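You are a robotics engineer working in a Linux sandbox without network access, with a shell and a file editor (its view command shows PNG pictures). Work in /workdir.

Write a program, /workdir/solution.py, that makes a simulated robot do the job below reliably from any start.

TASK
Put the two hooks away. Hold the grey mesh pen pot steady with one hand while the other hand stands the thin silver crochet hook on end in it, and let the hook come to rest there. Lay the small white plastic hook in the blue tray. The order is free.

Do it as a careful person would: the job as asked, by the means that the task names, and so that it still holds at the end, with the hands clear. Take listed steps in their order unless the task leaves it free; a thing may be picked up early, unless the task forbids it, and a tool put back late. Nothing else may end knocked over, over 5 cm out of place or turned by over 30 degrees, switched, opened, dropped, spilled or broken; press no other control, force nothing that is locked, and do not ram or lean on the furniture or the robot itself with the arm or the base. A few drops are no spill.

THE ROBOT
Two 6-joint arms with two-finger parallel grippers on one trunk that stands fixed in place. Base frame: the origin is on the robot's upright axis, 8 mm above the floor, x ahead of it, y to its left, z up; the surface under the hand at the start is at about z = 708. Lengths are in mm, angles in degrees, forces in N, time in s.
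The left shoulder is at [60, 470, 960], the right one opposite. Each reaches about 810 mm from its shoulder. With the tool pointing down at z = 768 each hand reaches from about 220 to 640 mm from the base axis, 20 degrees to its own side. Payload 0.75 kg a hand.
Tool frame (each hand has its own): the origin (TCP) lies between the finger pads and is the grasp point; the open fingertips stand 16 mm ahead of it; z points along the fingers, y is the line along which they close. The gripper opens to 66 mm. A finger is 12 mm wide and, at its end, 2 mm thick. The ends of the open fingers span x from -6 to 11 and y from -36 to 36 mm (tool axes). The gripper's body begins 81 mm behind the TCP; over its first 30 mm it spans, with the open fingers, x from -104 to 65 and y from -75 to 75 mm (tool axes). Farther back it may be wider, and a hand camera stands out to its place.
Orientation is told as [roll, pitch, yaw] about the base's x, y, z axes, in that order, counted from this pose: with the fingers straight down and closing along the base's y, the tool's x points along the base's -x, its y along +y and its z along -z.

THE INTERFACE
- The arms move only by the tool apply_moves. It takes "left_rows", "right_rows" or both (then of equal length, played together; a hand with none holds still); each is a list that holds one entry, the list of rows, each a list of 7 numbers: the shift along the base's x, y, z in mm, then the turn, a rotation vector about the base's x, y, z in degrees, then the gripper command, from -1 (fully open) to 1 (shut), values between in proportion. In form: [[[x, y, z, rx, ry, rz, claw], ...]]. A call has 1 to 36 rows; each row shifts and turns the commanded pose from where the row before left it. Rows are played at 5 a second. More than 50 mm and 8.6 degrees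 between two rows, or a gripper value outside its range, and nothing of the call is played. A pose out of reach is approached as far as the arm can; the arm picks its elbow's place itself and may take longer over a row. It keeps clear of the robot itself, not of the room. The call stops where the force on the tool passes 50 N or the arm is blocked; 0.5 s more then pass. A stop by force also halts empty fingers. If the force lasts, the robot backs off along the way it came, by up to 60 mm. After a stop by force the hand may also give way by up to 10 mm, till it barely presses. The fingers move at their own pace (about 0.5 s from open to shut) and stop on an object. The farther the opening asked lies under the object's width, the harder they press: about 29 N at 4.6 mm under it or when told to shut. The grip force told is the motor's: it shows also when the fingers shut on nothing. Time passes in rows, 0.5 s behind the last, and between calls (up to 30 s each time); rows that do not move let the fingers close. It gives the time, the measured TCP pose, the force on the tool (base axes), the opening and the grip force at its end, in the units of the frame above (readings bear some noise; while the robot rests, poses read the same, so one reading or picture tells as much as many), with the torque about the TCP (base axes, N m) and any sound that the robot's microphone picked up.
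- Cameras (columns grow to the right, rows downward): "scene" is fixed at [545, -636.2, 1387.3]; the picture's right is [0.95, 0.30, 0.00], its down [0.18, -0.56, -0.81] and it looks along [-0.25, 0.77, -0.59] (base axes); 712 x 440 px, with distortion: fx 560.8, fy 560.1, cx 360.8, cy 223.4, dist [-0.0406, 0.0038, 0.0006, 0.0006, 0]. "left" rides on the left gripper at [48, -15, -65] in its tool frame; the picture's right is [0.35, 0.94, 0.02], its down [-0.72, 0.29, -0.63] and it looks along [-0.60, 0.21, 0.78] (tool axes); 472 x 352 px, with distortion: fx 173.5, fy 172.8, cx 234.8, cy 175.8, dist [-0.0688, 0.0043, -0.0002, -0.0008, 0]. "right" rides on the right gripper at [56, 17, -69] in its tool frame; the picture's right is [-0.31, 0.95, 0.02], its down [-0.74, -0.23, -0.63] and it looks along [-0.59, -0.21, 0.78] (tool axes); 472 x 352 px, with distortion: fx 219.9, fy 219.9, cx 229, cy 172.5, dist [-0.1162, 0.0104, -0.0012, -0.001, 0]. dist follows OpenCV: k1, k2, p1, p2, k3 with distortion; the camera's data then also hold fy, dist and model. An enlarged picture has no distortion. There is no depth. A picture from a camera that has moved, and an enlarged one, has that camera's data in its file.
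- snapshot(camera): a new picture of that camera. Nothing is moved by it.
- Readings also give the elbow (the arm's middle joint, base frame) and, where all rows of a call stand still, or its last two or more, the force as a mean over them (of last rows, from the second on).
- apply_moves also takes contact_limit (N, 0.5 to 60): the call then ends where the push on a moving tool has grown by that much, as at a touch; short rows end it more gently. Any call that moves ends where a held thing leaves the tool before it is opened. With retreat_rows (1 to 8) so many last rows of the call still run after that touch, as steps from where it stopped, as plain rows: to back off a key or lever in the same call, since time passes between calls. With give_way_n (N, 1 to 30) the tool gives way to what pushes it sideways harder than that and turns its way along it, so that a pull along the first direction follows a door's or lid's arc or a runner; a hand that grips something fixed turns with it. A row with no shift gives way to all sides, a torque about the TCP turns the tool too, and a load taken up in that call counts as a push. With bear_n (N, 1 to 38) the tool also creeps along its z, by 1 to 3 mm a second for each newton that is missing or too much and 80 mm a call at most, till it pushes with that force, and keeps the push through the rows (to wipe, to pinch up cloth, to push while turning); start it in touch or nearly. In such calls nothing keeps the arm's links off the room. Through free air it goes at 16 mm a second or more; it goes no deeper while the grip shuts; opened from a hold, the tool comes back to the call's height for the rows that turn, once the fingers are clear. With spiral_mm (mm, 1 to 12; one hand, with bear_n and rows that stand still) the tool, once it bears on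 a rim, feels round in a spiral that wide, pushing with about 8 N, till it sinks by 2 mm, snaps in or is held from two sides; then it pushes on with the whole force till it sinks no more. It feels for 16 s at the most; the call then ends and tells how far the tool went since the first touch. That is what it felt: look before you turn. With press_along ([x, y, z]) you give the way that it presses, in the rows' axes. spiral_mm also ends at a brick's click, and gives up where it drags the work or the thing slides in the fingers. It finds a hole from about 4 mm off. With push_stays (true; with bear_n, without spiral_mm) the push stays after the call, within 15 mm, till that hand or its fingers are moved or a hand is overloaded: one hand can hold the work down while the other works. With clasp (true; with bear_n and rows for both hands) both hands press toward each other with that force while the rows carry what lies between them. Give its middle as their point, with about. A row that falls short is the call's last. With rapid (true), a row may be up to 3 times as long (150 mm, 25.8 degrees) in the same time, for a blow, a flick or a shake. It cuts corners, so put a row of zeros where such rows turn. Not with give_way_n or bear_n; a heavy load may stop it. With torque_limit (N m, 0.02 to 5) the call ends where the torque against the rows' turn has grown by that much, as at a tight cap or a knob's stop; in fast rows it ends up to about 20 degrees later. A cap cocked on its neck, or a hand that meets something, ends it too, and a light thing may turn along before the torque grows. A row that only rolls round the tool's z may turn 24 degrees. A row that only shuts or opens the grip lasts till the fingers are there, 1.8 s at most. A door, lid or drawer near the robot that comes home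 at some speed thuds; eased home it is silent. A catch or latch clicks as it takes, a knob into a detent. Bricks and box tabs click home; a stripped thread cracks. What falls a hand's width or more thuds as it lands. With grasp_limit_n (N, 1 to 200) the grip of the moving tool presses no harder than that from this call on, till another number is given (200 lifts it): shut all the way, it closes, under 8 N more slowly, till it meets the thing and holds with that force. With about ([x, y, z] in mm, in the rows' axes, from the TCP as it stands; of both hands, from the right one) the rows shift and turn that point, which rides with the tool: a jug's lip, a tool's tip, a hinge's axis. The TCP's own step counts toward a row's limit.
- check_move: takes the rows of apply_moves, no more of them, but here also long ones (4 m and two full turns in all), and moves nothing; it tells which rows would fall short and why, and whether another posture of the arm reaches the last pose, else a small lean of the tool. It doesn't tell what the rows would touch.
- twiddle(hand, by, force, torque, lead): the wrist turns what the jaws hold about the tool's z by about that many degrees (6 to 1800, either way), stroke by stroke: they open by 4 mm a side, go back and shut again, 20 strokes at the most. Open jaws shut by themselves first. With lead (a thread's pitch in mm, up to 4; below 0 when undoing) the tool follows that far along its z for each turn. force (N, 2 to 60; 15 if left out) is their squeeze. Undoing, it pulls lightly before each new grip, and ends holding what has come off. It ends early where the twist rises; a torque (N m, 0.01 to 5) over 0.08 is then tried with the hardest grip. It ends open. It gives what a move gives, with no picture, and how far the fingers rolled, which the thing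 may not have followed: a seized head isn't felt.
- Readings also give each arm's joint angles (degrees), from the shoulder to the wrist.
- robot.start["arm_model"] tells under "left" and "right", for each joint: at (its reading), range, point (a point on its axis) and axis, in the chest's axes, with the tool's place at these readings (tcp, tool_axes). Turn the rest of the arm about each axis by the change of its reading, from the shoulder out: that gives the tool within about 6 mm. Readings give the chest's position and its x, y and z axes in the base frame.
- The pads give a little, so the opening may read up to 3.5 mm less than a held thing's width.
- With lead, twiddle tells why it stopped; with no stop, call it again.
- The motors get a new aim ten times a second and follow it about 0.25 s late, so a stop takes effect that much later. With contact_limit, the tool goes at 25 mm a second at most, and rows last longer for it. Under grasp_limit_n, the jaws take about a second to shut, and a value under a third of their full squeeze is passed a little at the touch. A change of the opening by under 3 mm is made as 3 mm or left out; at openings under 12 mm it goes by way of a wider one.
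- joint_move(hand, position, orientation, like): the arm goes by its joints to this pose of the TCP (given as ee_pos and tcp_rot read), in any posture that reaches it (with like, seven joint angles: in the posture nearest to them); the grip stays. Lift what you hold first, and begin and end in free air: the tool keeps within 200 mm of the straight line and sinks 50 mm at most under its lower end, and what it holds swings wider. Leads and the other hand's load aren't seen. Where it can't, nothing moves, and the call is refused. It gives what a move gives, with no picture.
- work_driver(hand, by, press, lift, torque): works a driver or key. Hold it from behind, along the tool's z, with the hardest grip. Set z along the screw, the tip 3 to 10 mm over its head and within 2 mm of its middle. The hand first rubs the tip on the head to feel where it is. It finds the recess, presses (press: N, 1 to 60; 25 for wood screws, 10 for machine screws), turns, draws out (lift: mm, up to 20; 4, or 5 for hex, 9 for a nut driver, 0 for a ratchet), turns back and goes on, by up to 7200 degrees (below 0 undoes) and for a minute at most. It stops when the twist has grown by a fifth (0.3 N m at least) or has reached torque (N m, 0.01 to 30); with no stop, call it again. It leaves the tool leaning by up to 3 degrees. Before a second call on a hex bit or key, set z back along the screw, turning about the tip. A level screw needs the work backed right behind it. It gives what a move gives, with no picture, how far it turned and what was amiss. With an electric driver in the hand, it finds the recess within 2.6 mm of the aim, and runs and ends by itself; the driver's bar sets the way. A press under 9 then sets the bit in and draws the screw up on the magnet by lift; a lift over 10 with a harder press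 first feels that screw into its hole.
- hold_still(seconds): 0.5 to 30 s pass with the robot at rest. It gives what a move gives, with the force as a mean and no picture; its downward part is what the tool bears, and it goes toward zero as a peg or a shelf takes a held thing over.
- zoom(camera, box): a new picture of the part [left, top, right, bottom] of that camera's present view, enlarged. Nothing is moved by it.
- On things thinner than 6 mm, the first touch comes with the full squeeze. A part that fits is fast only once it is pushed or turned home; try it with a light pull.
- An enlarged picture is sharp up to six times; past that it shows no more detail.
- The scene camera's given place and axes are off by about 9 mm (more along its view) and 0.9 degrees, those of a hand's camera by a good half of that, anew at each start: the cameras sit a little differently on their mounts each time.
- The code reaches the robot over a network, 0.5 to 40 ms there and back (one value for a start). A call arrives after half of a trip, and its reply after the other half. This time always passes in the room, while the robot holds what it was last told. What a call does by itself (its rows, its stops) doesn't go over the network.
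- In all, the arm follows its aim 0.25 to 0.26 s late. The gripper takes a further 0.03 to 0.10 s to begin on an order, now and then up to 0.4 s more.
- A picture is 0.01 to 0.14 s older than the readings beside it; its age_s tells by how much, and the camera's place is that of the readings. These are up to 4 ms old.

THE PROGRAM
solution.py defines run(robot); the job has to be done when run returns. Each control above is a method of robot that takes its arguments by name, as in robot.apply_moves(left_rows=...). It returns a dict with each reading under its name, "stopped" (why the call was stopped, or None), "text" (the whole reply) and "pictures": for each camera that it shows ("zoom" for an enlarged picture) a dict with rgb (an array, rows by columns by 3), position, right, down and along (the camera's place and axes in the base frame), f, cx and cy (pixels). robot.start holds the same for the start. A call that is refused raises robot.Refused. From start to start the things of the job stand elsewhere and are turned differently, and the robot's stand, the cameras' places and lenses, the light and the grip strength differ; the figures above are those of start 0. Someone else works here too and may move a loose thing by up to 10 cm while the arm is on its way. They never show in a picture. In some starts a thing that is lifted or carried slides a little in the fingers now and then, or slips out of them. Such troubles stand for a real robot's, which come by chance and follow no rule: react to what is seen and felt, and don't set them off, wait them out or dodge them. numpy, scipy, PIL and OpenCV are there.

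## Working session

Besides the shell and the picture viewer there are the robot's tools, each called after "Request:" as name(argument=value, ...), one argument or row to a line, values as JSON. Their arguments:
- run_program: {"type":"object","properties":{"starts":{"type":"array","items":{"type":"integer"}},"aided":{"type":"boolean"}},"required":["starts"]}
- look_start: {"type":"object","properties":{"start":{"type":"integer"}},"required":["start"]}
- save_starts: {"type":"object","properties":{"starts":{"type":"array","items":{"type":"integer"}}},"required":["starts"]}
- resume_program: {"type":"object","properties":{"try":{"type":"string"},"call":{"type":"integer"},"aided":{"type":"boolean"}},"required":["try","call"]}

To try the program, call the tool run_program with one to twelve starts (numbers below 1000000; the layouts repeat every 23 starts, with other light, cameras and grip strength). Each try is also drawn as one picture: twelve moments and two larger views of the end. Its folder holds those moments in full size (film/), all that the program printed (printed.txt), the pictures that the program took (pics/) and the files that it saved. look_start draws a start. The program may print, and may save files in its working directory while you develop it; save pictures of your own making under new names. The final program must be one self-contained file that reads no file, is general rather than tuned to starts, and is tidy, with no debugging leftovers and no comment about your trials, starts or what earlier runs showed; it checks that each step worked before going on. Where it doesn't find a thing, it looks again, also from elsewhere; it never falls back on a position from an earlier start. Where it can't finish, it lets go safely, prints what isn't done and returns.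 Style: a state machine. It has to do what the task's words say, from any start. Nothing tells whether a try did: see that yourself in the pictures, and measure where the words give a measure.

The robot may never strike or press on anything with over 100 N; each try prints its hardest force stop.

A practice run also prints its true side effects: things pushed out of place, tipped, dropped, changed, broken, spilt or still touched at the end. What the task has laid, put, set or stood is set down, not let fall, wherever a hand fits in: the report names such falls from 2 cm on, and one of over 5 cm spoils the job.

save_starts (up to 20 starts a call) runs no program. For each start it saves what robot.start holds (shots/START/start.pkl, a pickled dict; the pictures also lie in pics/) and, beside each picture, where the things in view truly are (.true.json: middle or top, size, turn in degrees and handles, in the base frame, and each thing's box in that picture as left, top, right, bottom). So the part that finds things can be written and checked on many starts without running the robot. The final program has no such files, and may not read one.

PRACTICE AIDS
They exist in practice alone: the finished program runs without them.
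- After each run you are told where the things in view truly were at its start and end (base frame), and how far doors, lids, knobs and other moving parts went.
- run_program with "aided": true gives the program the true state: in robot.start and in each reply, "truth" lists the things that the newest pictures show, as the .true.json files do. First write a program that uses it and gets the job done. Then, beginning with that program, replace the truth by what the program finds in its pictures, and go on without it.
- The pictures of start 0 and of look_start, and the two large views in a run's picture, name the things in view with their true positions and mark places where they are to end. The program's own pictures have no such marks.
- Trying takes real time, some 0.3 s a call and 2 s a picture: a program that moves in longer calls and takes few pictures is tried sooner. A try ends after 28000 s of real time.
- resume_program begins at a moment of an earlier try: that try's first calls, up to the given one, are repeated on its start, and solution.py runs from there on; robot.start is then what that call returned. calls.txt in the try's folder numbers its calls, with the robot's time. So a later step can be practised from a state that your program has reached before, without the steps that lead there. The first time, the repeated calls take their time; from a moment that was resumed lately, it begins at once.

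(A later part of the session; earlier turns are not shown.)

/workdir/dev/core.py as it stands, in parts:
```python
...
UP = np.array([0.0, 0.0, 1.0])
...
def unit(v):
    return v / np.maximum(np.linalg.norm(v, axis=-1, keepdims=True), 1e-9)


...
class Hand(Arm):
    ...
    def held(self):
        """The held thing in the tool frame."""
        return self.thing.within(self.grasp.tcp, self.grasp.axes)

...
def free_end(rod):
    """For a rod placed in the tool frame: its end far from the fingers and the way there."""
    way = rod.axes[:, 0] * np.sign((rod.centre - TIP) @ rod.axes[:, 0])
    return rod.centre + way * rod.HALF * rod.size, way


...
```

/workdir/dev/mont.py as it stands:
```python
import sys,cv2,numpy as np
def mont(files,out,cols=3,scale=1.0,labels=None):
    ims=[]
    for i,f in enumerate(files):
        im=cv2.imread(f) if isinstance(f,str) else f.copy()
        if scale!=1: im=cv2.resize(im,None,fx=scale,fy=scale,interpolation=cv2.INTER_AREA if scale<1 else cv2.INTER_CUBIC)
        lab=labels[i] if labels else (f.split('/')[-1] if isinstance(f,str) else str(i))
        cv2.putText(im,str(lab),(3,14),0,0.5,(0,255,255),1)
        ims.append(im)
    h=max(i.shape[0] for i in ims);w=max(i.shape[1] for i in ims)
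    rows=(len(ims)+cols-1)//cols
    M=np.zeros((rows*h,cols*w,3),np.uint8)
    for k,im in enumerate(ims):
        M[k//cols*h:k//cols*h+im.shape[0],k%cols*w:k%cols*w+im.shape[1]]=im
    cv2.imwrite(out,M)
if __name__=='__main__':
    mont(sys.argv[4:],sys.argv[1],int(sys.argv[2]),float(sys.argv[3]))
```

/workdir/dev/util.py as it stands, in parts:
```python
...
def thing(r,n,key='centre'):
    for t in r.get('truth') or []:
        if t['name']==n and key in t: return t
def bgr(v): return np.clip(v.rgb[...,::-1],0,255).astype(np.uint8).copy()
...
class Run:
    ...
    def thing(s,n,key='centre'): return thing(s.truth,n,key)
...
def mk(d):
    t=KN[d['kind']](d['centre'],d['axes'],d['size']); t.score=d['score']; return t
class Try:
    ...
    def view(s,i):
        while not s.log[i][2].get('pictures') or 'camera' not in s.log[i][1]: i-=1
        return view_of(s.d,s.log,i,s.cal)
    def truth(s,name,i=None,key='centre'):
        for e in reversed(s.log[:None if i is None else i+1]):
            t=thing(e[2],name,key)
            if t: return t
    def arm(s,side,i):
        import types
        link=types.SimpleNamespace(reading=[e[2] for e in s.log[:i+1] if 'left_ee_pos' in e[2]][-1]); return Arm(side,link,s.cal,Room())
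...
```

```bash
cd /workdir/dev && cat trace.py; echo ------; cat devlog.py; echo ------; cat t35.py; echo ------; cat util.py; echo -----; cat q.sh o.sh; sed -n 649,702p ../solution.py; sed -n 926,1012p ../solution.py
```

```text
# ---- development tracing (not part of the final program)
_NAMES={Pot:'pen pot',CrochetHook:'crochet hook',WhiteHook:'white printed hook'}
def _truth(name,key='centre'):
    for e in reversed(SPY.log):
        for t in e[2].get('truth') or []:
            if t['name']==name and key in t: return t
def _err(th):
    t=_truth(_NAMES[type(th)]); return '' if t is None else f'err {th.centre-t["centre"]}'
def _show(x):
    if isinstance(x,Thing): return f'<{x.NAME} {x.centre} yaw{bearing(x.axes[:,0])/DEG:.0f} up{x.axes[2]} s{x.size:.1f} sc{x.score:.2f} {_err(x)}>'
    if isinstance(x,Arm): return x.side
    if isinstance(x,type): return x.__name__
    if isinstance(x,Poses): return f'<pose {x.tcp} z{x.axes[:,2]} gap{x.gap:.0f} cost{x.cost:.1f}>'
    if isinstance(x,View): return x.camera
    if isinstance(x,list): return ','.join(map(_show,x))
    if callable(x): return ''
    return str(x)
def _trace(cls,name,after=None):
    f=getattr(cls,name,None)
    if f is None: return
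    def g(s,*a,**k):
        try: r=f(s,*a,**k)
        except Setback as e:
            say('!!',name,*map(_show,a),'->',type(e).__name__,e); raise
        say(name,*[_show(x) for x in a if not isinstance(x,(Thing,np.ndarray))],'->',_show(r),after(s,*a) if after else ''); note(name,args=[x for x in a if isinstance(x,(Thing,str))],result=r if isinstance(r,Thing) else None)
        return r
    setattr(cls,name,g)
Thing.__reduce__=lambda s:(dict,(dict(s.__dict__,view=None,kind=type(s).__name__),))
def _state(s):
    note('calib',errors=s.calibration.errors,tray=s.calibration.tray.values if s.calibration.tray else None)
    return f'=========== t={s.link.reading["time"]}'
for _s in State: _trace(Job,_s.name.lower(),_state)
def _tray(s,*a):
    t=_truth('blue parts tray','top'); tr=s.tray if isinstance(s,Scout) else s.scout.tray
    return '' if tr is None else f'{tr.place} L{tr.length:.1f}'+('' if t is None else f' err {tr.floor-t["top"]}')
_trace(Job,'sight_tray',_tray); _trace(Scout,'sight_tray',_tray); _trace(Scout,'follow_tray',_tray)
for _n in('examine','confirm','last_look','search','rod_in_pot','hook_in_tray','in_hand'): _trace(Scout,_n)
_trace(Job,'reach_for',lambda s,a,*r:f'q{a.q/DEG}'); _trace(Hand,'close_on',lambda a,*r:f'gap {a.gap} at {a.pose[0]}')
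_trace(Poses,'best'); _trace(Calibration,'worst_misfit')
_fip=find_in_pot
def find_in_pot(p):
    r=_fip(p); say('in_pot',p.view.camera,_show(r)); return r
_td=Arm.touch_down
def _td2(s,tcp,*a,**k):
    n=len(SPY.log); r=_td(s,tcp,*a,**k); z=[e[2][s.side+'_ee_pos'][2] for e in SPY.log[n-1:] if s.side+'_ee_pos' in e[2]]
    say('touch_down',r,'off',s.pose[0]-tcp,'steps',-np.diff(z),'F',np.array([e[2][s.side+'_force'][2] for e in SPY.log[n:] if s.side+'_force' in e[2]])); return r
Arm.touch_down=_td2

def _peek(s,tag):
    if not isinstance(s.thing,CrochetHook): return
    for h in(s,s.other): SPY.snapshot(camera=h.side); note('peek '+tag,held=s.held,side=s.side)
    tcp,ax=s.pose; t=_truth('crochet hook'); p=_truth('pen pot')
    if t: say('peek',tag,'rod err',tcp+ax@s.held.centre-t['centre'],t['foot_top_z'],'pot',p['centre'],p['yaw'],p['tilt'],'gap',s.gap)
_sd=Hand.set_down
def _sd2(s,pose):
    _peek(s,'above'); return _sd(s,pose)
Hand.set_down=_sd2
------
# ---- development wrapper (not part of the final program)
import pickle as _pickle, time as _time, builtins as _b
_run=run
class _Spy:
    def __init__(s,robot): s._r=robot; s.start=robot.start; s.Refused=robot.Refused; s.log=[('start',{},_strip(robot.start))]
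    def __getattr__(s,n):
        def f(**k):
            try: r=getattr(s._r,n)(**k)
            except Exception as e:
                s.log.append((n,k,{'refused':str(e)})); raise
            s.log.append((n,k,_strip(r))); return r
        return f
def _strip(r): return dict(r,pictures={c:{k:v for k,v in p.items() if k!='rgb'} for c,p in r.get('pictures',{}).items()})
NOTES=[]
def note(tag,**k): NOTES.append((len(SPY.log)-1,tag,k))
def say(*a): _b.print(f'[{len(SPY.log)-1}]',*a,file=_OUT,flush=True)
def run(robot):
    global SPY,_OUT
    np.set_printoptions(precision=1,suppress=True,linewidth=200)
    SPY=_Spy(robot); _OUT=open('out.txt','w'); t0=_time.time()
    try: _run(SPY)
    finally:
        say('real',round(_time.time()-t0),'cpu',round(_time.process_time()),'rss',__import__('resource').getrusage(0).ru_maxrss>>10)
        _pickle.dump((SPY.log,NOTES),open('log.pkl','wb'))
------
from util import *
for d in sorted(sum((glob.glob(f'/workdir/runs/{g}_*') for g in sys.argv[1:]),[])):
    if not os.path.exists(d+'/log.pkl'): continue
    r=Try(d); st=[i for i,t,k in r.notes if t=='stand_crochet_hook']; rl=[i for i,t,k in r.notes if t=='release_pot']
    if not st: continue
    def off(i): return (np.array(r.truth('crochet hook',i)['centre'])-r.truth('pen pot',i)['centre'])
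    I=[st[0]-3,st[0]-2,st[0]-1,st[0],rl[0]-4,rl[0],len(r.log)-1]
    print(r.n,*[f'{np.linalg.norm(off(b)-off(a)):.0f}' for a,b in zip(I,I[1:])],end=' | ')
------
import sys,json,pickle,glob,time,os
sys.path.insert(0,'/workdir/dev')
from core import *
from mont import mont
np.set_printoptions(precision=1,suppress=True,linewidth=200)
def shot(s):
    d=pickle.load(open(f'/workdir/shots/{s}/start.pkl','rb')); T=[]
    for c in ['scene','left','right']: T+=json.load(open(f'/workdir/shots/{s}/pics/000_{c}.true.json'))['things']
    d['truth']=T; return d
def thing(r,n,key='centre'):
    for t in r.get('truth') or []:
        if t['name']==n and key in t: return t
def bgr(v): return np.clip(v.rgb[...,::-1],0,255).astype(np.uint8).copy()
def load(d):
    return pickle.load(open(d+'/log.pkl','rb'))
def view_of(d,log,i,cal=None):
    n,k,r=log[i]; c=list(r['pictures'])[0]
    f=[f for f in sorted(glob.glob(d+'/pics/*.png')) if '/000_' not in f][sum(len(e[2].get('pictures',{})) for e in log[1:i])]; assert f.endswith(c+'.png'),f
    v=View(k['camera'],dict(r['pictures'][c],rgb=cv2.imread(f)[...,::-1]))
    return cal.place(v) if cal else v
def start_of(d,log):
    r=log[0][2]
    return dict(r,pictures={c:dict(p,rgb=cv2.imread(f'{d}/pics/000_{c}.png')[...,::-1]) for c,p in r['pictures'].items()})
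RUNS=['007_start6','008_start12','008_start14','008_start17','009_start0','009_start18']+['010_start%d'%s for s in(3,4,7,10,11,16)]
class Run:
    def __init__(s,name):
        s.name=name; s.d='/workdir/runs/'+name; s.n=int(name.split('start')[1]); s.log,s.notes=load(s.d); s.start=start_of(s.d,s.log)
        s.cal=Calibration(s.start); s.truth={'truth':[t for e in s.log for t in e[2].get('truth') or []]+shot(s.n%23)['truth']}
        for i,t,k in s.notes:
            if t=='calib':
                if len(k['errors'])==36: s.cal.residuals(np.r_[k['errors'],k['tray']])
                elif os.path.exists(s.d+'/cal.npy'): s.cal.residuals(np.load(s.d+'/cal.npy'))
                else:
                    c=s.cal; c.errors[:30]=k['errors']; c.tray=Tray(k['tray'])
                    for v in s.views('cal')+[c.place(View(x,s.start['pictures'][x])) for x in SHOULDER]:
                        t,o=spot_tray(v,c.tray,90)
                        if t is not None: c.sightings.append((v,o))
                    c.add(*c.sightings.pop()); np.save(s.d+'/cal.npy',np.r_[c.errors,c.tray.values])
    def views(s,tag,cam=None): return [view_of(s.d,s.log,i,s.cal) for i,t,k in s.notes if t==tag and cam in(None,s.log[i][1]['camera'])]
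    def pano(s):
        k=[k for i,t,k in s.notes if t=='pano'][0]; v=View('scene',dict(k,rgb=cv2.imread(s.d+'/pano.png')[...,::-1]/0.85))
        v.as_told=View('scene',s.start['pictures']['scene']).as_told; return s.cal.place(v)
    def thing(s,n,key='centre'): return thing(s.truth,n,key)
def crop(im,c,r,out):
    return cv2.warpAffine(im,np.array([[out/2/r,0,out/2-c[0]*out/2/r],[0,out/2/r,out/2-c[1]*out/2/r]]),(out,out),flags=cv2.INTER_CUBIC)
KINDS={'pen pot':Pot,'crochet hook':CrochetHook,'white printed hook':WhiteHook}
def true_thing(r,n):
    t=r.thing(n); H=r.thing('pen pot')['size'][2]
    return KINDS[n].resting(np.array([*t['centre'][:2],t['foot_top_z'][0]]),turn('z',(t['yaw']+120*(n=='crochet hook'))*DEG),H)
def draw(v,ths,rad,out=260):
    c=v.project(ths[0].centre); R=rad*v.pixels_per_mm(ths[0].centre); im=crop(bgr(v),c,R,out)
    for th,col in zip(ths,[(0,0,255),(0,255,0),(255,0,0)]):
        for p in (v.project(th.placed(th.local_outline(v)[0]))-c)*out/2/R+out/2: cv2.circle(im,tuple(np.round(p*8).astype(int)),8,col,-1,cv2.LINE_AA,3)
    return im
KN={'Pot':Pot,'CrochetHook':CrochetHook,'WhiteHook':WhiteHook}
def mk(d):
    t=KN[d['kind']](d['centre'],d['axes'],d['size']); t.score=d['score']; return t
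class Try:
    def __init__(s,name):
        s.d=name if '/' in name else '/workdir/runs/'+name; s.n=int(name.split('start')[1]); s.log,s.notes=load(s.d); s.start=start_of(s.d,s.log)
        f=Calibration.add_fingers; Calibration.add_fingers=lambda s,v:None; s.cal=Calibration(s.start); Calibration.add_fingers=f
        k=[k for i,t,k in s.notes if t=='calib' and k['tray'] is not None][-1]; s.cal.residuals(np.r_[k['errors'],k['tray']])
    def view(s,i):
        while not s.log[i][2].get('pictures') or 'camera' not in s.log[i][1]: i-=1
        return view_of(s.d,s.log,i,s.cal)
    def truth(s,name,i=None,key='centre'):
        for e in reversed(s.log[:None if i is None else i+1]):
            t=thing(e[2],name,key)
            if t: return t
    def arm(s,side,i):
        import types
        link=types.SimpleNamespace(reading=[e[2] for e in s.log[:i+1] if 'left_ee_pos' in e[2]][-1]); return Arm(side,link,s.cal,Room())
def over(v,ths):
    im=bgr(v)
    for th,col in zip(ths,[(0,0,255),(0,255,0),(255,0,0)]):
        for p in v.project(th.placed(th.local_outline(v)[0])): cv2.circle(im,tuple(np.clip(np.round(p*8),-9999,9999).astype(int)),12,col,-1,cv2.LINE_AA,3)
    return im
def state(r,i):
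    import types
    link=types.SimpleNamespace(reading=[e[2] for e in r.log[:i+1] if 'left_ee_pos' in e[2]][-1]); room=Room()
    L,R=[Hand(s,link,r.cal,room) for s in SHOULDER]; L.other=R; R.other=L
    room.lay_table(r.cal.tray); things={}; first={}
    for j,t,k in r.notes:
        res=k.get('result')
        if j<=i and t in('examine','confirm','last_look') and res and res['score']>0.5:
            things[res['kind']]=mk(res); first.setdefault(res['kind'],mk(res))
    for th in things.values(): room.put(th)
    end=[j for j,t,k in r.notes if t=='calibrate'][-1]
    views=[r.view(j) for j in range(end) if r.log[j][0]=='snapshot']
    room.map_clutter(views,r.cal.tray,first.values())
    return L,R,room,things
-----
#!/bin/bash
# q.sh batch : setbacks, in-pot scores and times
for d in /workdir/runs/$1_start*; do echo "$(basename $d) $(grep ' in_pot' $d/out.txt | grep -o 'sc0\.[0-9]*' | tr '\n' ' ') $(tail -1 $d/out.txt)"; grep '!!' $d/out.txt | grep -v -E "!! (reach_for|close_on|last_look|confirm|best|rod_in_pot|search)" | cut -c1-170 | head -${2:-8}; done
#!/bin/bash
# o.sh run from to  : condensed log
awk -v a=${2:-0} -v b=${3:-99999} '{n=substr($1,2,length($1)-2)+0} n>=a&&n<=b' /workdir/runs/$1/out.txt | grep -v -E "sight_tray|best to look|\] search |\] confirm " | sed -e 's/ up\[0. 0. 1.\]//; s/===========//; s/  */ /g' | cut -c1-${4:-200}
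class Pot(Thing):
    """Its size is its height. The hooks come in the same size."""
    NAME = "pen pot"
    RADIUS, WALL, BASE, BORE = 0.41, 0.393, 0.405, 0.38  # radii of rim, mesh, base and inside
    RIM = np.array([0.017, 0.017, 0.034])  # half the width and height of the rim's ring
    FLOOR = 0.04
    AROUND = level(np.arange(0, 360, 10) * DEG)
    CORNERS = np.vstack([AROUND * RADIUS - UP / 2, AROUND * RADIUS + UP / 2])
    BALLS = np.column_stack([CORNERS[::4] * 0.85, np.full(18, 0.08)])

    def outline_from(self, eye):
        tangent = np.cross(UP, self.AROUND)
        rim = self.AROUND * (self.RADIUS - self.RIM[0]) + UP * 0.48
        aside = unit(np.cross(tangent, eye - rim)) * self.RIM
        front = self.AROUND @ eye > self.RADIUS
        skirt = self.AROUND * self.BORE - UP * 0.41
        passing = skirt + (eye - skirt) * 0.91 / (eye[2] + 0.41)
        inside = np.linalg.norm(passing[:, :2], axis=1) < self.BORE - 0.01
        parts = [(rim + aside, tangent), (rim - aside, tangent), (skirt[inside], tangent[inside]),
                 (self.AROUND[front] * self.BASE - UP / 2, tangent[front])]
        if np.hypot(*eye[:2]) > 1.5 * self.RADIUS:
            half = np.arccos(self.RADIUS / np.hypot(*eye[:2]))
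            flanks = level(bearing(eye) + np.array([-half, half])) * self.WALL
            parts.append(points_on(zip(flanks - 0.4 * UP, flanks + 0.4 * UP), 0.1))
        return tuple(map(np.vstack, zip(*parts)))

    @property
    def mouth(self):
        return self.placed(UP / 2)


class CrochetHook(Thing):
    """A rod along x with a flat thumb rest; the head is at the end of greater x."""
    NAME = "crochet hook"
    HALF, RADIUS = 0.626, 0.024
    REST_FROM, REST_TO, REST_HALF_WIDTH = -0.225, 0.04, 0.044
    CORNERS = cube(0, np.array([HALF, RADIUS, RADIUS]))
    BALLS = np.array([(x, 0, 0, 0.03) for x in np.linspace(-0.61, 0.61, 9)])
    YAWS = np.arange(0, 360, 5) * DEG
    CLUTTER_COST = 0.5

    def outline_from(self, eye):
        along, wide = np.eye(3)[0], np.eye(3)[1] * self.REST_HALF_WIDTH
        aside = unit(np.cross(along, eye)) * self.RADIUS
        rest = np.outer([self.REST_FROM, self.REST_TO], along)
        top = rest + UP * self.RADIUS * np.sign(eye[2])
        lines = [(end - wide, end + wide) for end in top] * 2
        for side in (-1, 1):
            lines += [top + side * wide, (side * aside - along * self.HALF, side * aside + rest[0]),
                      (side * aside + along * self.HALF, side * aside + rest[1])]
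            lines += [(side * along * self.HALF - aside, side * along * self.HALF + aside)] * 3
        return points_on(lines, 0.06)


class Arm:
    """One arm. Its poses are true ones: the calibration corrects the readings."""
    FRICTION = np.array([0.25, 0.65, 0.35, 0.2, 0.1, 0.1]) * DEG  # how far joints trail their aim

    def __init__(self, side, link, calibration, room):
        self.side, self.link, self.calibration, self.room = side, link, calibration, room
        self.other = None
        self.claw = -1.0
        self.aim = read_pose(link.reading, side)  # the commanded pose
        self.trailing = np.zeros(6)  # the way that each joint last turned
        self.load = NO_LOAD  # balls round the held thing, tool frame
        self.failures = []  # postures in which something went wrong

    @property
    def q(self):
        return (inverse(self.side, *read_pose(self.link.reading, self.side))
                + self.calibration.joint_errors(self.side))

    @property
    def pose(self):
        tcp, axes = forward(self.side, self.q)[2:]
        return tcp + self.calibration.shifts[self.side], axes

    @property
    def gap(self):
        return float(self.link.reading[self.side + "_finger_gap"])

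    @property
    def push(self):
        """The upward force on the tool."""
        return float(self.link.reading[self.side + "_force"][2])

    def joints(self, tcp, axes):
        return inverse(self.side, tcp - self.calibration.shifts[self.side], axes)

    def slack(self, q):
        """As slack, but the arm also has to stay on the work's side of its shoulder."""
        return np.minimum(slack(q), 35 * DEG - q[..., 0] * np.sign(SHOULDER[self.side][1]))

    def balls(self, q, gap=None, load=None):
        """Balls round the fingers, the rest of the hand, forearm, upper arm and load."""
        load = self.load if load is None else load
        local = np.vstack([FINGER_BALLS, FINGER_BALLS * [1, -1, 1, 1], BODY_BALLS,
                           [*self.calibration.mount(self.side)[0], 20]])
        opening = np.zeros((len(local), 3))
        opening[:2 * len(FINGER_BALLS), 1] = np.repeat([0.5, -0.5], len(FINGER_BALLS))
        places = local[:, :3] + np.multiply.outer(self.gap if gap is None else gap, opening)
        elbow, wrist, tcp, axes = forward(self.side, q)
        share = np.linspace(1 / 6, 1, 6)[:, None]
        centres = self.calibration.shifts[self.side] + np.concatenate([
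            tcp[..., None, :] + places @ np.swapaxes(axes, -1, -2),
            wrist[..., None, :] + share * (elbow - wrist)[..., None, :],
            elbow[..., None, :] + share * (SHOULDER[self.side] - elbow)[..., None, :],
            tcp[..., None, :] + load[:, :3] @ np.swapaxes(axes, -1, -2)], -2)
        radii = np.concatenate([local[:, 3], np.repeat([55.0, 42.0], 6), load[:, 3]])[:, None]
        return np.concatenate([centres, np.broadcast_to(radii, centres.shape[:-1] + (1,))], -1)

    def clearances(self, q):
        """The distances to the room's solids and to the other arm."""
        balls, others = self.balls(q), self.other.balls(self.other.q)
        return np.stack([self.room.clearance(balls), ball_gap(balls, others)])

    def sees(self, view, points):
        """Which of these points show in the hand camera's view and not behind the fingers."""
        fingers = self.balls(self.q)[:2 * len(FINGER_BALLS)]
        rays = unit(points - view.position)[:, None]
        aside = np.linalg.norm(np.cross(rays, fingers[:, :3] - view.position), axis=-1)
        return view.shows(view.project(points)) & (aside > 0.8 * fingers[:, 3]).all(1)

    def send(self, rows, **options):
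        """Play these shifts and turns, in as many rows and calls as they take."""
        lengths = np.linalg.norm(np.reshape(rows, (-1, 2, 3)), axis=2)
        parts = np.int32(1 + (lengths // [45, 8]).max(1))
        rows = np.repeat(rows / parts[:, None], parts, axis=0)
        for first in range(0, len(rows), 36):
            part = [[*map(float, row), self.claw] for row in rows[first:first + 36]]
            reply = self.link.call("apply_moves", **{self.side + "_rows": [part]}, **options)
            for row in np.array(part):
                self.aim = self.aim[0] + row[:3], rotation(row[3:6] * DEG) @ self.aim[1]
            read = read_pose(reply, self.side)
            lag = steps_between(*map(np.stack, zip(read, self.aim))).reshape(2, 3)
            if (reply["stopped"] or "out of reach" in reply["text"]
                    or (np.linalg.norm(lag, axis=1) > [30, 6]).any()):
                self.aim = read
            if reply["stopped"]:
                raise Setback(f"the {self.side} arm {reply['stopped']}")
```

```bash
cd /workdir/dev && cat t34.py; cat > t36.py <<'E'
from util import *
r=Try('030_start2001'); st=[i for i,t,k in r.notes if t=='stand_crochet_hook'][0]
for i in range(st-8,st+1):
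    t=thing(r.log[i][2],'crochet hook'); print(i,r.log[i][0],r.log[i][2].get('left_finger_gap'),{k:v for k,v in (t or {}).items() if k not in('name','box','camera')})
print(r.truth('pen pot',st))
E
python3 t36.py
```

```text
from util import *
for d in sorted(sum((glob.glob(f'/workdir/runs/{g}_*') for g in sys.argv[1:]),[])):
    if not os.path.exists(d+'/log.pkl'): continue
    r=Try(d); st=[i for i,t,k in r.notes if t=='stand_crochet_hook']
    if not st: continue
    side=[k['side'] for i,t,k in r.notes if t=='peek above' and i<st[0]][-1]
    j=st[0]
    while r.log[j][2][side+'_finger_gap']>7: j-=1
    def off(i): return (np.array(r.truth('crochet hook',i)['centre'])-r.truth('pen pot',i)['centre'])
    ax=r.arm(side,j).pose[1]; o=off(j); H=r.truth('pen pot')['size'][2]
    j0=[i for i,t,k in r.notes if t=='peek above' and i<st[0]][-1]
    push=np.linalg.norm(np.array(r.truth('pen pot',j)['centre'])-r.truth('pen pot',j0)['centre'])
    print(d[-13:].replace('_start',' '),f'|y.lean| {abs(unit(o[:2])@unit(ax[:2,1])):.1f} r',*[f'{np.hypot(*off(i)[:2])/H*100:.0f}' for i in (j,j+1,j+2,st[0])],f'push {push:.0f}',end=' | ')
130 apply_moves 4.2 {'centre': [287.0, -56.0, 771.0], 'size': [66.0, 112.0, 5.0], 'yaw': -28.0, 'tilt': 99, 'foot_top_z': [708.0, 835.0]}
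131 apply_moves 4.2 {'centre': [288.0, -56.0, 771.0], 'size': [66.0, 112.0, 5.0], 'yaw': -28.0, 'tilt': 99, 'foot_top_z': [708.0, 835.0]}
132 apply_moves 4.2 {'centre': [288.0, -56.0, 771.0], 'size': [66.0, 112.0, 5.0], 'yaw': -29.0, 'tilt': 99, 'foot_top_z': [708.0, 835.0]}
133 apply_moves 13.0 {'centre': [295.0, -64.0, 762.0], 'size': [66.0, 112.0, 5.0], 'yaw': 8.0, 'tilt': 126, 'foot_top_z': [708.0, 816.0]}
134 apply_moves 18.2 {'centre': [295.0, -64.0, 762.0], 'size': [66.0, 112.0, 5.0], 'yaw': 8.0, 'tilt': 126, 'foot_top_z': [709.0, 816.0]}
135 apply_moves 34.1 {'centre': [295.0, -64.0, 762.0], 'size': [66.0, 112.0, 5.0], 'yaw': 8.0, 'tilt': 126, 'foot_top_z': [709.0, 816.0]}
136 hold_still 34.1 {'centre': [295.0, -64.0, 762.0], 'size': [66.0, 112.0, 5.0], 'yaw': 8.0, 'tilt': 126, 'foot_top_z': [709.0, 816.0]}
137 apply_moves 34.1 {'centre': [295.0, -64.0, 762.0], 'size': [66.0, 112.0, 5.0], 'yaw': 8.0, 'tilt': 126, 'foot_top_z': [709.0, 816.0]}
138 hold_still 34.1 {'centre': [295.0, -64.0, 762.0], 'size': [66.0, 112.0, 5.0], 'yaw': 8.0, 'tilt': 126, 'foot_top_z': [709.0, 816.0]}
{'name': 'pen pot', 'centre': [295.0, -65.0, 758.0], 'size': [82.0, 82.0, 100.0], 'yaw': -122.0, 'tilt': 0, 'foot_top_z': [708.0, 808.0]}
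```

```bash
cd /workdir/dev && cat > t37.py <<'E'
from util import *
ims=[];labs=[]
for d in sorted(sum((glob.glob(f'/workdir/runs/{g}_*') for g in sys.argv[1:]),[])):
    if not os.path.exists(d+'/log.pkl'): continue
    r=Try(d); st=[i for i,t,k in r.notes if t=='stand_crochet_hook']
    if not st: continue
    j0,k0=[(i,k) for i,t,k in r.notes if t=='peek above' and i<st[0]][-1]; side=k0['side']
    j=st[0]
    while r.log[j][2][side+'_finger_gap']>7: j-=1
    ip,kp=[(i,k) for i,t,k in r.notes if t=='last_look' and i<j0 and k['result']['kind']=='Pot'][-1]
    pot=mk(kp['result']); held=mk(k0['held'])
    T=lambda n,i:np.array(r.truth(n,i)['centre'])
    tcp,ax=r.arm(side,j).pose; rod=tcp+ax@held.centre
    way=ax@free_end(held)[1]; u=unit(-way*[1,1,0]); v=np.cross(UP,u); B=np.array([u,v])
    H=r.truth('pen pot')['size'][2]; z=r.truth('crochet hook',st[0])['foot_top_z']
    lean=np.degrees(np.arccos(min(1,(z[1]-z[0]-0.048*H)/(1.225*H))))
    f=lambda x:'%3.0f %3.0f'%tuple(B@x)
    print(f'{r.n:5d} {side[0]} y.u {abs(u@unit(ax[:,1]*[1,1,0])):.1f} z.u {u@ax[:,2]:4.1f} believed',f(rod-pot.centre),'| true',f(T('crochet hook',j)-T('pen pot',j)),'| rod',f(T('crochet hook',j)-rod),'| pot seen',f(T('pen pot',ip)-pot.centre),'| shift',f(T('pen pot',j0)-T('pen pot',ip)),'| push',f(T('pen pot',j)-T('pen pot',j0)),'| end',f(T('crochet hook',st[0])-T('pen pot',st[0])),f'lean {lean:.0f}')
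    ims.append(bgr(r.view(j0-1))); labs.append(str(r.n)); ims.append(bgr(r.view(j0))); labs.append('')
mont(ims[-20:],'/workdir/tmp/a.png',6,0.5,labs[-20:])
E
python3 t37.py 022 023 024 025 026 029 030 2>&1 | tail -50
```

```text
   50 l y.u 0.7 z.u -0.7 believed  21  -1 | true  22   0 | rod  -6   5 | pot seen  -3   2 | shift  -5   2 | push   0   0 | end  23  -0 lean 4
   51 l y.u 0.9 z.u -0.4 believed  22  -3 | true  24  -5 | rod  -2  -5 | pot seen  -3  -2 | shift  -1   0 | push  -0  -1 | end  23   8 lean 6
   52 l y.u 0.9 z.u -0.5 believed  24  -2 | true  19  -6 | rod  -2  -2 | pot seen   2   0 | shift   1   2 | push   0   0 | end  23   9 lean 2
   53 l y.u 0.3 z.u -0.9 believed  22  -3 | true  18  -4 | rod  -2   1 | pot seen   2   4 | shift  -0  -1 | push   0  -1 | end  23   3 lean 12
   56 l y.u 1.0 z.u -0.0 believed  21   2 | true  26   2 | rod   8   3 | pot seen   4   3 | shift  -1   0 | push   0   0 | end  27  -0 lean 0
   57 l y.u 1.0 z.u -0.1 believed  23  -2 | true  24   0 | rod   3   3 | pot seen   1   2 | shift   1  -1 | push   0   0 | end  19 -15 lean 9
   58 l y.u 0.4 z.u -0.9 believed  23  -4 | true  19  -0 | rod  -7   6 | pot seen  -4   2 | shift   1  -1 | push   0   0 | end  27   3 lean 0
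   59 l y.u 0.7 z.u -0.7 believed  24  -2 | true  28  -9 | rod   2  -3 | pot seen  -0   3 | shift  -2   0 | push   0   0 | end   2   3 lean 32
   60 l y.u 1.0 z.u -0.2 believed  26   3 | true  24   2 | rod   1   1 | pot seen   3   2 | shift   0   0 | push   0   0 | end  26   2 lean 0
   61 l y.u 0.9 z.u -0.4 believed  22  -6 | true  25  -9 | rod   3  -5 | pot seen  -1  -2 | shift  -2   1 | push   3  -1 | end  25  -9 lean 0
   62 l y.u 0.9 z.u -0.4 believed  25  -2 | true  24  -5 | rod  -1  -2 | pot seen  -0   0 | shift   0   0 | push   0   0 | end  27   4 lean 0
   63 l y.u 1.0 z.u -0.1 believed  24  -2 | true  27  -4 | rod  -2  -1 | pot seen  -4  -1 | shift  -1   2 | push   0   0 | end  30  -2 lean 7
   64 l y.u 0.0 z.u -1.0 believed  21  -4 | true  22  -5 | rod  -1  -2 | pot seen  -1  -1 | shift  -0   1 | push  -1  -1 | end  24  -4 lean 0
   65 l y.u 0.6 z.u -0.8 believed  22  -4 | true  20  -2 | rod  -0   7 | pot seen   2   5 | shift   0   0 | push   0   0 | end  24   4 lean 7
   66 l y.u 0.3 z.u -0.9 believed  20  -0 | true  18  -4 | rod  -5  -4 | pot seen  -3  -1 | shift   0   1 | push   0   0 | end  23  -5 lean 0
   67 l y.u 0.6 z.u -0.8 believed  22  -1 | true  16  -2 | rod  -4   0 | pot seen   2   1 | shift   0   0 | push   0   0 | end  21   9 lean 11
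   68 l y.u 0.6 z.u -0.8 believed  23  -3 | true  22  -5 | rod  -2   3 | pot seen   1   5 | shift  -2  -1 | push   0   0 | end  25  -5 lean 8
   69 l y.u 0.2 z.u -0.9 believed  22  -1 | true  22  -3 | rod  -2  -5 | pot seen   0  -1 | shift  -2  -2 | push   0   0 | end  26   5 lean 4
   70 l y.u 1.0 z.u -0.2 believed  26   1 | true  25   5 | rod  -4   0 | pot seen  -1   0 | shift  -2  -4 | push   0   0 | end  29   6 lean 7
   80 l y.u 0.9 z.u -0.4 believed  22  -5 | true  22  -3 | rod  -3   1 | pot seen  -1   1 | shift   0  -1 | push  -1  -1 | end  25  -4 lean 9
 1006 l y.u 0.5 z.u -0.9 believed  23  -2 | true  23  -4 | rod  -0   3 | pot seen   1   5 | shift  -1   1 | push   0   0 | end  27   0 lean 0
 2000 l y.u 0.6 z.u -0.8 believed  24  -4 | true  27  -6 | rod  -1  -1 | pot seen  -0   3 | shift  -3  -3 | push   0   0 | end  26   5 lean 4
 2001 l y.u 0.7 z.u -0.7 believed  20  -0 | true  11   2 | rod  -7   2 | pot seen  -1  -2 | shift   2   2 | push   0   0 | end   1  -0 lean 33
 2002 l y.u 0.9 z.u -0.5 believed  25  -5 | true  24  -5 | rod  -4  -1 | pot seen  -0   0 | shift  -3  -0 | push   0   0 | end  29   5 lean 1
 2003 l y.u 0.3 z.u -0.9 believed  23  -1 | true  22   2 | rod  -1  -2 | pot seen  -1  -7 | shift   1   1 | push   0   0 | end  27   4 lean 0
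 2004 l y.u 0.5 z.u -0.8 believed  25  -2 | true  27   5 | rod   1   9 | pot seen   0   1 | shift  -2   0 | push   0   1 | end  29   6 lean 0
 2005 l y.u 0.6 z.u -0.8 believed  18  -5 | true  21  -4 | rod   4   5 | pot seen   2   1 | shift  -1   3 | push   0   0 | end  24  -3 lean 0
 2006 l y.u 0.9 z.u -0.4 believed  21  -4 | true  23  -4 | rod  -0  -3 | pot seen   0  -3 | shift  -2  -1 | push   0   0 | end  22  10 lean 10
 2007 l y.u 0.9 z.u -0.5 believed  24  -3 | true  16  -5 | rod  -6  -1 | pot seen   1   2 | shift   1  -1 | push   0   0 | end  23  -2 lean 8
 2008 l y.u 0.2 z.u -0.9 believed  23   3 | true  17   9 | rod  -3   7 | pot seen   5   0 | shift  -2   1 | push   0   0 | end  22   9 lean 10
 2009 l y.u 0.1 z.u -1.0 believed  18  -4 | true  18  -5 | rod  -4   3 | pot seen  -2  -2 | shift  -2   6 | push   0   0 | end  21  -3 lean 0
```

```bash
cd /workdir && sed -n 810,925p solution.py
```

```text
        green += sample(np.float32(tinted(colours, 100, 185)), uv)
    return free, green


class Room:
    """Upright solids, each given by its floor plan and the height of its top."""

    def __init__(self):
        self.solids = {"deck": (box_plan(np.array([-30.0, 0.0]), 0, [205, 600]), 835.0),
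                       "mast": (disc_plan(np.array([-190.0, 0.0]), 50), 2000.0)}
        self.table = None  # its height
        self.bare = None  # tells how far round a place the table is bare

    def lay_table(self, tray):
        self.table = tray.place[2]
        self.solids["table"] = (lambda xy: 150 - xy[..., 0], self.table)
        self.solids["tray"] = (wall_of(box_plan(tray.place, tray.yaw, tray.half), 4), tray.top)

    def fence_off(self, top):
        """Keep the arms above everything on the table till it has been mapped."""
        self.solids["unmapped"] = (lambda xy: 230 - xy[..., 0], top)

    def put(self, thing):
        if isinstance(thing, Pot):
            plan = wall_of(disc_plan(thing.centre, Pot.RADIUS * thing.size), 4)
        else:
            middle, sides, angle = cv2.minAreaRect(thing.corners[:, :2].astype(np.float32))
            plan = box_plan(np.array(middle), angle * DEG, np.array(sides) / 2)
        self.solids[thing.NAME] = (plan, thing.corners[:, 2].max())

    def map_clutter(self, views, tray, things):
        """Map what else stands on the table. It all stands behind the places of the work. The
        green things, a bottle and a press, are tall, with thin parts that stick out."""
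        columns = np.stack(np.meshgrid(np.arange(150, 950, 10.0), np.arange(-600, 900, 10.0),
                                       self.table + np.arange(0, 170, 10.0), indexing="ij"), -1)
        origin, x, y = columns[0, 0, 0, :2], columns[..., 0, 0], columns[..., 0, 1]
        free, green = count_views(views, columns)
        solid = np.cumprod(free[..., 2:] < 0.7, -1) > 0
        counts, green = solid.sum(-1), (solid & (green[..., 2:] > 1.8)).any(-1)
        work = np.array([tray.place, *(thing.centre for thing in things)])
        work = work[work[:, 1].argsort()]
        behind = x - np.interp(y, work[:, 1], work[:, 0])
        apart = np.linalg.norm(columns[..., :1, :2] - work[:, :2], axis=-1).min(-1)
        bare = ~ndimage.binary_opening(free[..., 0] < 1.5)
        bare |= ndimage.binary_fill_holes(bare) & (apart < 70)
        self.bare = grid_plan(origin, 10, ~bare | tray.contains(columns[..., 0, :]))
        heights = np.where((behind > 20) & (apart > 75), 10 + 10 * counts, 0)
        green = ndimage.binary_opening(green & (behind > -40) & (apart > 50), np.ones((2, 2)))
        tall = ndimage.binary_dilation(green, iterations=4, mask=counts > 1)
        layers = {50: heights > 30, 80: heights > 50, 130: heights > 90,
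                  TALLEST: ndimage.binary_dilation(tall, np.ones((3, 3)))}
        self.solids.pop("unmapped", None)
        for top, taken in layers.items():
            if taken.any():
                self.solids[f"clutter {top}"] = (grid_plan(origin, 10, taken), self.table + top)

    def clearance(self, balls, skip=()):
        """The least distance from a set of balls to the solids."""
        least = np.full(balls.shape[:-1], 200.0)
        for name, (plan, top) in self.solids.items():
            if name not in skip:
                beside, above = plan(balls[..., :2]), balls[..., 2] - top
                outside = np.hypot(np.maximum(beside, 0), np.maximum(above, 0))
                least = np.minimum(least, outside + np.minimum(np.maximum(beside, above), 0))
        return (least - balls[..., 3]).min(-1)


# --------------------------------------------------------------------------------------
# Moving an arm
# --------------------------------------------------------------------------------------

class Link:
    """The robot and its newest readings."""

    def __init__(self, robot):
        self.robot = robot
        self.reading = robot.start

    def call(self, name, **arguments):
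        try:
            reply = getattr(self.robot, name)(**arguments)
        except self.robot.Refused as refusal:
            raise Setback(f"{name} was refused: {refusal}") from None
        if "left_ee_pos" in reply:
            self.reading = reply
        return reply


class Route:
    """An arm's way through a list of joint angles. Its tightness is 0 if it keeps the margin, as
    far as its ends allow, and 1 if it keeps half of it. A load is best carried low and over bare
    table."""

    def __init__(self, arm, stops, margin):
        self.stops = stops
        self.path = np.concatenate([np.linspace(a, b, 30) for a, b in zip(stops, stops[1:])])
        tcp, axes = forward(arm.side, self.path)[2:]
        gone = np.cumsum(np.linalg.norm(np.diff(tcp, axis=0, prepend=tcp[:1]), axis=1))
        free = arm.clearances(self.path)
        at_goal = np.maximum(free[:, -1:], [[-np.inf], [12]])
        wanted = np.minimum(free[:, :1] + 0.1 * gone, at_goal + 0.1 * (gone[-1] - gone))
        wanted = np.minimum(wanted - 3, [[margin], [30]])
        short = np.maximum(wanted - free, 0) / (np.maximum(wanted, 0) / 2 + 3)
        strain = max(min(slack(stops[[0, -1]]).min(), 0) - slack(self.path).min() - DEG, 0)
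        self.tightness = short.max() + strain / DEG
        rows = arm.strides(self.path, 30.0)
        if len(arm.load):
            load = (tcp + axes @ arm.load[:, :3].mean(0))[1:]
            rows *= ((load[:, 2] - arm.room.table) / 200
                     + np.interp(arm.room.bare(load[:, :2]), [0, 60], [2, 0.3]))
        self.cost = 3 * (self.tightness + short.mean()) + rows.sum() / 35

    def __lt__(self, other):
        return self.cost < other.cost
```

View /workdir/tmp/a.png

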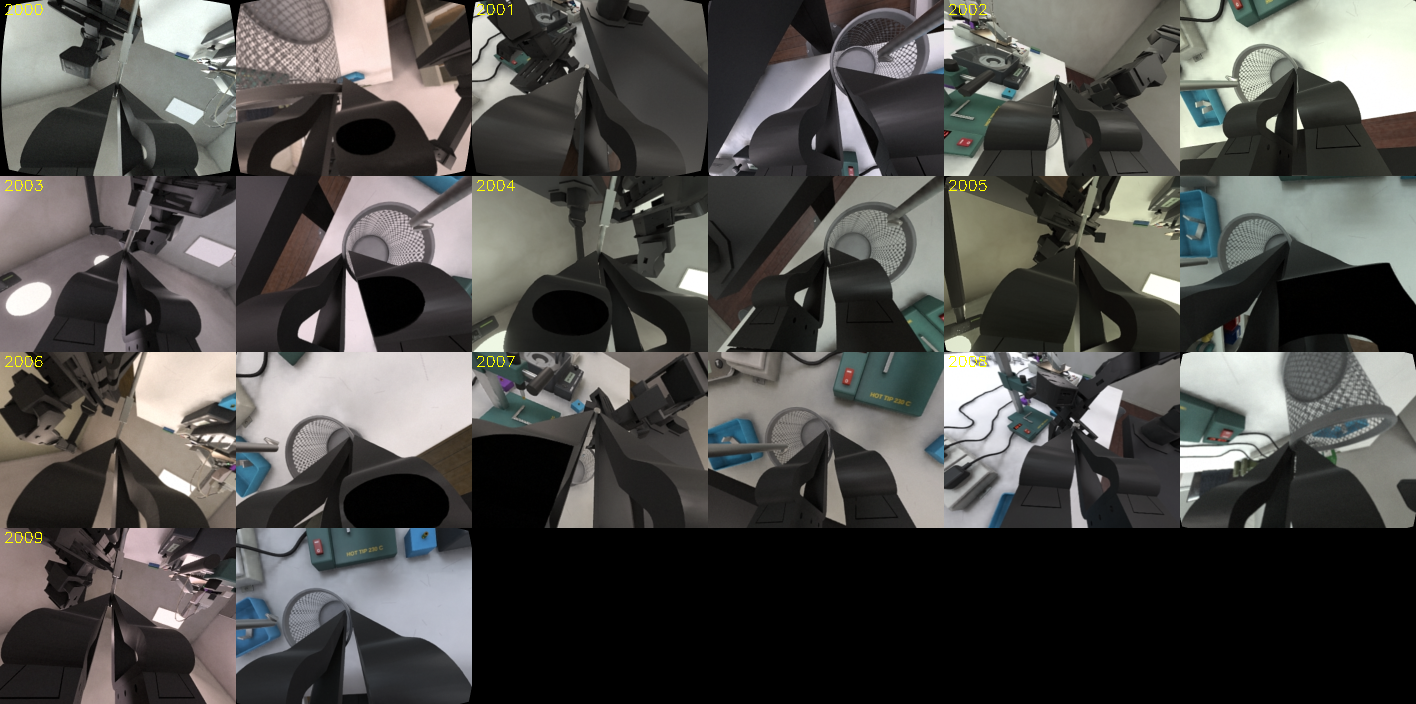

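```bash
cd /workdir/dev && cat > probe.py <<'E'
import numpy as np
from scipy.spatial.transform import Rotation
np.set_printoptions(precision=1,suppress=True)
def run(robot):
    last={}
    def show(tag,r):
        for t in r.get('truth') or []:
            if 'centre' in t: last[t['name']]=t
        a,p=last.get('crochet hook'),last.get('pen pot')
        if a and p: print(tag,'gap',r.get('left_finger_gap'),'off',np.array(a['centre'])-p['centre'],'z',a['foot_top_z'],p['foot_top_z'],'yaw',a['yaw'],'tilt',a['tilt'],'pot',p['centre'][:2],'tcp',r.get('left_ee_pos'))
    def go(d,claw,n=1,**k): return robot.apply_moves(left_rows=[[[*map(float,d),0,0,0,float(claw)]]*n],**k)
    r=robot.start
    ax=Rotation.from_euler('xyz',r['left_tcp_rot'],degrees=True).as_matrix()@np.diag([-1,1,-1])
    print('x',ax[:,0],'y',ax[:,1],'z',ax[:,2],'F',r['left_force'])
    for c in ('scene','right','left'): r2=robot.snapshot(camera=c); show(c,r2)
    g=r['left_finger_gap']
    for o in (g+9,g+14,34): show('open',go([0,0,0],1-2*o/66,2,grasp_limit_n=200))
    show('wait',robot.hold_still(seconds=1))
    d=25*(np.array([0,0,1.])-ax[:,2])
    for k in range(2): show('back',go(d/6,1-2*34/66,3))
    show('wait',robot.hold_still(seconds=3))
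E
cp probe.py ../solution.py
```

```text
(no output)
```

Request:
resume_program(
  try="031_start1014",
  call=149,
  aided=true,
)

```text
start 1014: the program ran to its end; ended at 247 s after 10 calls; force stops 0; side effects: pot is still touched; picture: runs/032_start1014/film.png
truly, at the start (base frame, mm): pen pot middle [411.0, -107.0, 869.0], turned 72.0 degrees; crochet hook middle [437.0, 359.0, 819.0], turned 151.0 degrees; pot top [411.0, -107.0, 820.0], turned 72.0 degrees; white printed hook middle [332.0, 411.0, 832.0], turned -7.0 degrees; blue parts tray top [406.0, 129.0, 819.0], turned -91.0 degrees; blue parts tray middle [406.0, 129.0, 830.0], turned -1.0 degrees; kitchen scale tare button middle [560.0, 259.0, 836.0], slid to -0.0 (shut 0.0, open 2.0); plate cleaner bottle trigger middle [604.0, 543.0, 1009.0], turned to -0.0 degrees (shut 0.0, open 20.0); plate cleaner bottle middle [574.0, 556.0, 936.0], turned 156.0 degrees; press heater switch middle [617.0, -64.0, 852.0], turned to -12.0 degrees (shut -12.0, open 12.0); kitchen scale middle [636.0, 338.0, 826.0], turned -77.0 degrees; press plug middle [624.0, 146.0, 861.0], turned 5.0 degrees; press cord middle [642.0, 37.0, 837.0]; blue mounting block middle [569.0, -265.0, 827.0], turned 37.0 degrees; press handle middle [696.0, -143.0, 969.0], slid to -0.0 (shut 0.0, open 48.0); lid middle [670.0, 511.0, 859.0], turned -45.0 degrees
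truly, at the end (base frame, mm): pen pot middle [412.0, -108.0, 870.0], turned 70.0 degrees; crochet hook middle [405.0, -81.0, 887.0], turned -159.0 degrees; pot top [412.0, -107.0, 821.0], turned 70.0 degrees; white printed hook middle [407.0, 128.0, 836.0], turned -8.0 degrees; blue parts tray top [406.0, 129.0, 819.0], turned -91.0 degrees; blue parts tray middle [406.0, 129.0, 830.0], turned -1.0 degrees; press heater switch middle [617.0, -64.0, 852.0], turned to -12.0 degrees (shut -12.0, open 12.0); brass insert middle [569.0, -265.0, 840.0], slid to 0.0 (shut 0.0, open 6.0); blue mounting block middle [569.0, -265.0, 827.0], turned 37.0 degrees; press cord middle [642.0, 37.0, 837.0]; press plug middle [624.0, 146.0, 861.0], turned 5.0 degrees; press handle middle [696.0, -143.0, 969.0], slid to -0.0 (shut 0.0, open 48.0); insert press middle [684.0, -123.0, 931.0], turned 5.0 degrees; dryer start key middle [643.0, -316.0, 861.0], slid to -0.0 (shut 0.0, open 2.0); kitchen scale tare button middle [560.0, 259.0, 836.0], slid to -0.0 (shut 0.0, open 2.0); dryer plug middle [720.0, 154.0, 861.0], turned 5.0 degrees
truly, parts that move: kitchen scale tare button slides from 0 (shut) to 2 (open) mm: -0 at the start, -0 to -0 on the way, -0 at the end; plate cleaner bottle trigger turns from 0 (shut) to 20 (open) degrees: -0 at the start, -0 to -0 on the way, -0 at the end; press heater switch turns from -12 (shut) to 12 (open) degrees: -12 at the start, -12 to -12 on the way, -12 at the end; press handle slides from 0 (shut) to 48 (open) mm: -0 at the start, -0 to -0 on the way, -0 at the end; dryer lid turns from 0 (shut) to 100 (open) degrees: -0 at the start, -0 to -0 on the way, -0 at the end; brass insert slides from 0 (shut) to 6 (open) mm: 0 at the start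, 0 to 0 on the way, 0 at the end; dryer start key slides from 0 (shut) to 2 (open) mm: -0 at the start, -0 to -0 on the way, -0 at the end
x [ 0.2  0.1 -1. ] y [ 0.9 -0.3  0.1] z [-0.3 -0.9 -0.2] F [4.7, -2.4, 0.7]
scene gap None off [-2. 21. 18.] z [820.0, 956.0] [816.0, 924.0] yaw 168.0 tilt 100 pot [412.0, -108.0] tcp None
right gap None off [-2. 21. 18.] z [820.0, 956.0] [816.0, 924.0] yaw 168.0 tilt 100 pot [412.0, -108.0] tcp None
left gap None off [-2. 21. 18.] z [820.0, 956.0] [816.0, 924.0] yaw 168.0 tilt 100 pot [412.0, -108.0] tcp None
open gap 13.2 off [-4. 26. 17.] z [819.0, 955.0] [816.0, 924.0] yaw -159.0 tilt 101 pot [412.0, -108.0] tcp [405.8, -69.1, 937.0]
open gap 18.1 off [-5. 27. 17.] z [819.0, 955.0] [816.0, 924.0] yaw -159.0 tilt 101 pot [412.0, -108.0] tcp [405.8, -69.1, 937.0]
open gap 34.0 off [-7. 27. 17.] z [819.0, 955.0] [816.0, 924.0] yaw -159.0 tilt 102 pot [412.0, -108.0] tcp [405.8, -69.1, 937.0]
wait gap 34.0 off [-7. 27. 17.] z [819.0, 955.0] [816.0, 924.0] yaw -159.0 tilt 102 pot [412.0, -108.0] tcp [405.8, -69.1, 937.0]
back gap 34.0 off [-7. 27. 17.] z [819.0, 955.0] [816.0, 924.0] yaw -159.0 tilt 102 pot [412.0, -108.0] tcp [409.7, -59.1, 932.2]
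back gap 34.0 off [-7. 27. 17.] z [819.0, 955.0] [816.0, 924.0] yaw -159.0 tilt 102 pot [412.0, -108.0] tcp [413.4, -47.2, 946.7]
wait gap 34.0 off [-7. 27. 17.] z [819.0, 955.0] [816.0, 924.0] yaw -159.0 tilt 102 pot [412.0, -108.0] tcp [412.8, -46.9, 946.1]
```

Request:
resume_program(
  try="031_start1019",
  call=179,
  aided=true,
)

```text
start 1019: the program ran to its end; ended at 305 s after 10 calls; force stops 0; side effects: pot is still touched; picture: runs/033_start1019/film.png
truly, at the start (base frame, mm): pen pot middle [459.0, -111.0, 870.0], turned -10.0 degrees; crochet hook middle [494.0, 269.0, 824.0], turned -2.0 degrees; pot top [459.0, -111.0, 825.0], turned -10.0 degrees; white printed hook middle [403.0, 166.0, 836.0], turned -56.0 degrees; blue parts tray top [486.0, 67.0, 824.0], turned 19.0 degrees; blue parts tray middle [486.0, 67.0, 836.0], turned 109.0 degrees; kitchen scale tare button middle [642.0, 177.0, 842.0], slid to -0.0 (shut 0.0, open 2.0); press heater switch middle [622.0, -171.0, 857.0], turned to -12.0 degrees (shut -12.0, open 12.0); press plug middle [670.0, 33.0, 866.0], turned -7.0 degrees
truly, at the end (base frame, mm): pen pot middle [457.0, -113.0, 870.0], turned -4.0 degrees; crochet hook middle [451.0, -110.0, 877.0], turned -73.0 degrees; white printed hook middle [487.0, 66.0, 840.0], turned -56.0 degrees; blue parts tray top [486.0, 67.0, 824.0], turned 19.0 degrees; press heater switch middle [622.0, -171.0, 857.0], turned to -12.0 degrees (shut -12.0, open 12.0); blue parts tray middle [486.0, 67.0, 836.0], turned 109.0 degrees; press cord middle [666.0, -77.0, 843.0]; insert press middle [675.0, -242.0, 936.0], turned -7.0 degrees; press handle middle [683.0, -265.0, 974.0], slid to -0.0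 (shut 0.0, open 48.0); press plug middle [670.0, 33.0, 866.0], turned -7.0 degrees; blue mounting block middle [591.0, -362.0, 832.0], turned -7.0 degrees; dryer plug middle [766.0, 22.0, 866.0], turned -7.0 degrees; dryer start key middle [597.0, -424.0, 866.0], slid to -0.0 (shut 0.0, open 2.0); kitchen scale tare button middle [642.0, 177.0, 842.0], slid to -0.0 (shut 0.0, open 2.0); dryer cord middle [811.0, -230.0, 832.0]; purple mounting block middle [783.0, -362.0, 832.0], turned -7.0 degrees
truly, parts that move: kitchen scale tare button slides from 0 (shut) to 2 (open) mm: -0 at the start, -0 to -0 on the way, -0 at the end; press heater switch turns from -12 (shut) to 12 (open) degrees: -12 at the start, -12 to -12 on the way, -12 at the end; press handle slides from 0 (shut) to 48 (open) mm: -0 at the start, -0 to -0 on the way, -0 at the end; dryer start key slides from 0 (shut) to 2 (open) mm: -0 at the start, -0 to -0 on the way, -0 at the end; dryer lid turns from 0 (shut) to 100 (open) degrees: -0 at the start, -0 to -0 on the way, -0 at the end; dryer heat dial turns from 0 (shut) to 90 (open) degrees: 0 at the start, 0 to 0 on the way, 0 at the end
x [ 0.1 -0.2 -1. ] y [ 0.4  0.9 -0.1] z [ 0.9 -0.4  0.2] F [-7.1, 14.1, 3.8]
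scene gap None off [-7. 14. 15.] z [822.0, 947.0] [821.0, 919.0] yaw 55.0 tilt 102 pot [457.0, -113.0] tcp None
right gap None off [-7. 14. 15.] z [822.0, 947.0] [821.0, 919.0] yaw 55.0 tilt 102 pot [457.0, -113.0] tcp None
left gap None off [-7. 14. 15.] z [822.0, 947.0] [821.0, 919.0] yaw 55.0 tilt 102 pot [457.0, -113.0] tcp None
open gap 12.8 off [-6.  3.  7.] z [823.0, 932.0] [821.0, 919.0] yaw -67.0 tilt 81 pot [457.0, -113.0] tcp [438.4, -78.2, 939.7]
open gap 17.6 off [-6.  3.  7.] z [823.0, 932.0] [821.0, 919.0] yaw -71.0 tilt 80 pot [457.0, -113.0] tcp [438.4, -78.2, 939.7]
open gap 33.6 off [-6.  3.  7.] z [823.0, 932.0] [821.0, 919.0] yaw -71.0 tilt 80 pot [457.0, -113.0] tcp [438.4, -78.2, 939.7]
wait gap 33.6 off [-6.  3.  7.] z [823.0, 932.0] [821.0, 919.0] yaw -72.0 tilt 80 pot [457.0, -113.0] tcp [438.4, -78.2, 939.7]
back gap 33.6 off [-6.  3.  7.] z [823.0, 932.0] [821.0, 919.0] yaw -72.0 tilt 80 pot [457.0, -113.0] tcp [430.0, -74.0, 931.1]
back gap 33.6 off [-6.  3.  7.] z [823.0, 932.0] [821.0, 919.0] yaw -72.0 tilt 80 pot [457.0, -113.0] tcp [418.8, -70.4, 942.2]
wait gap 33.6 off [-6.  3.  7.] z [823.0, 932.0] [821.0, 919.0] yaw -73.0 tilt 79 pot [457.0, -113.0] tcp [418.8, -70.4, 942.0]
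```

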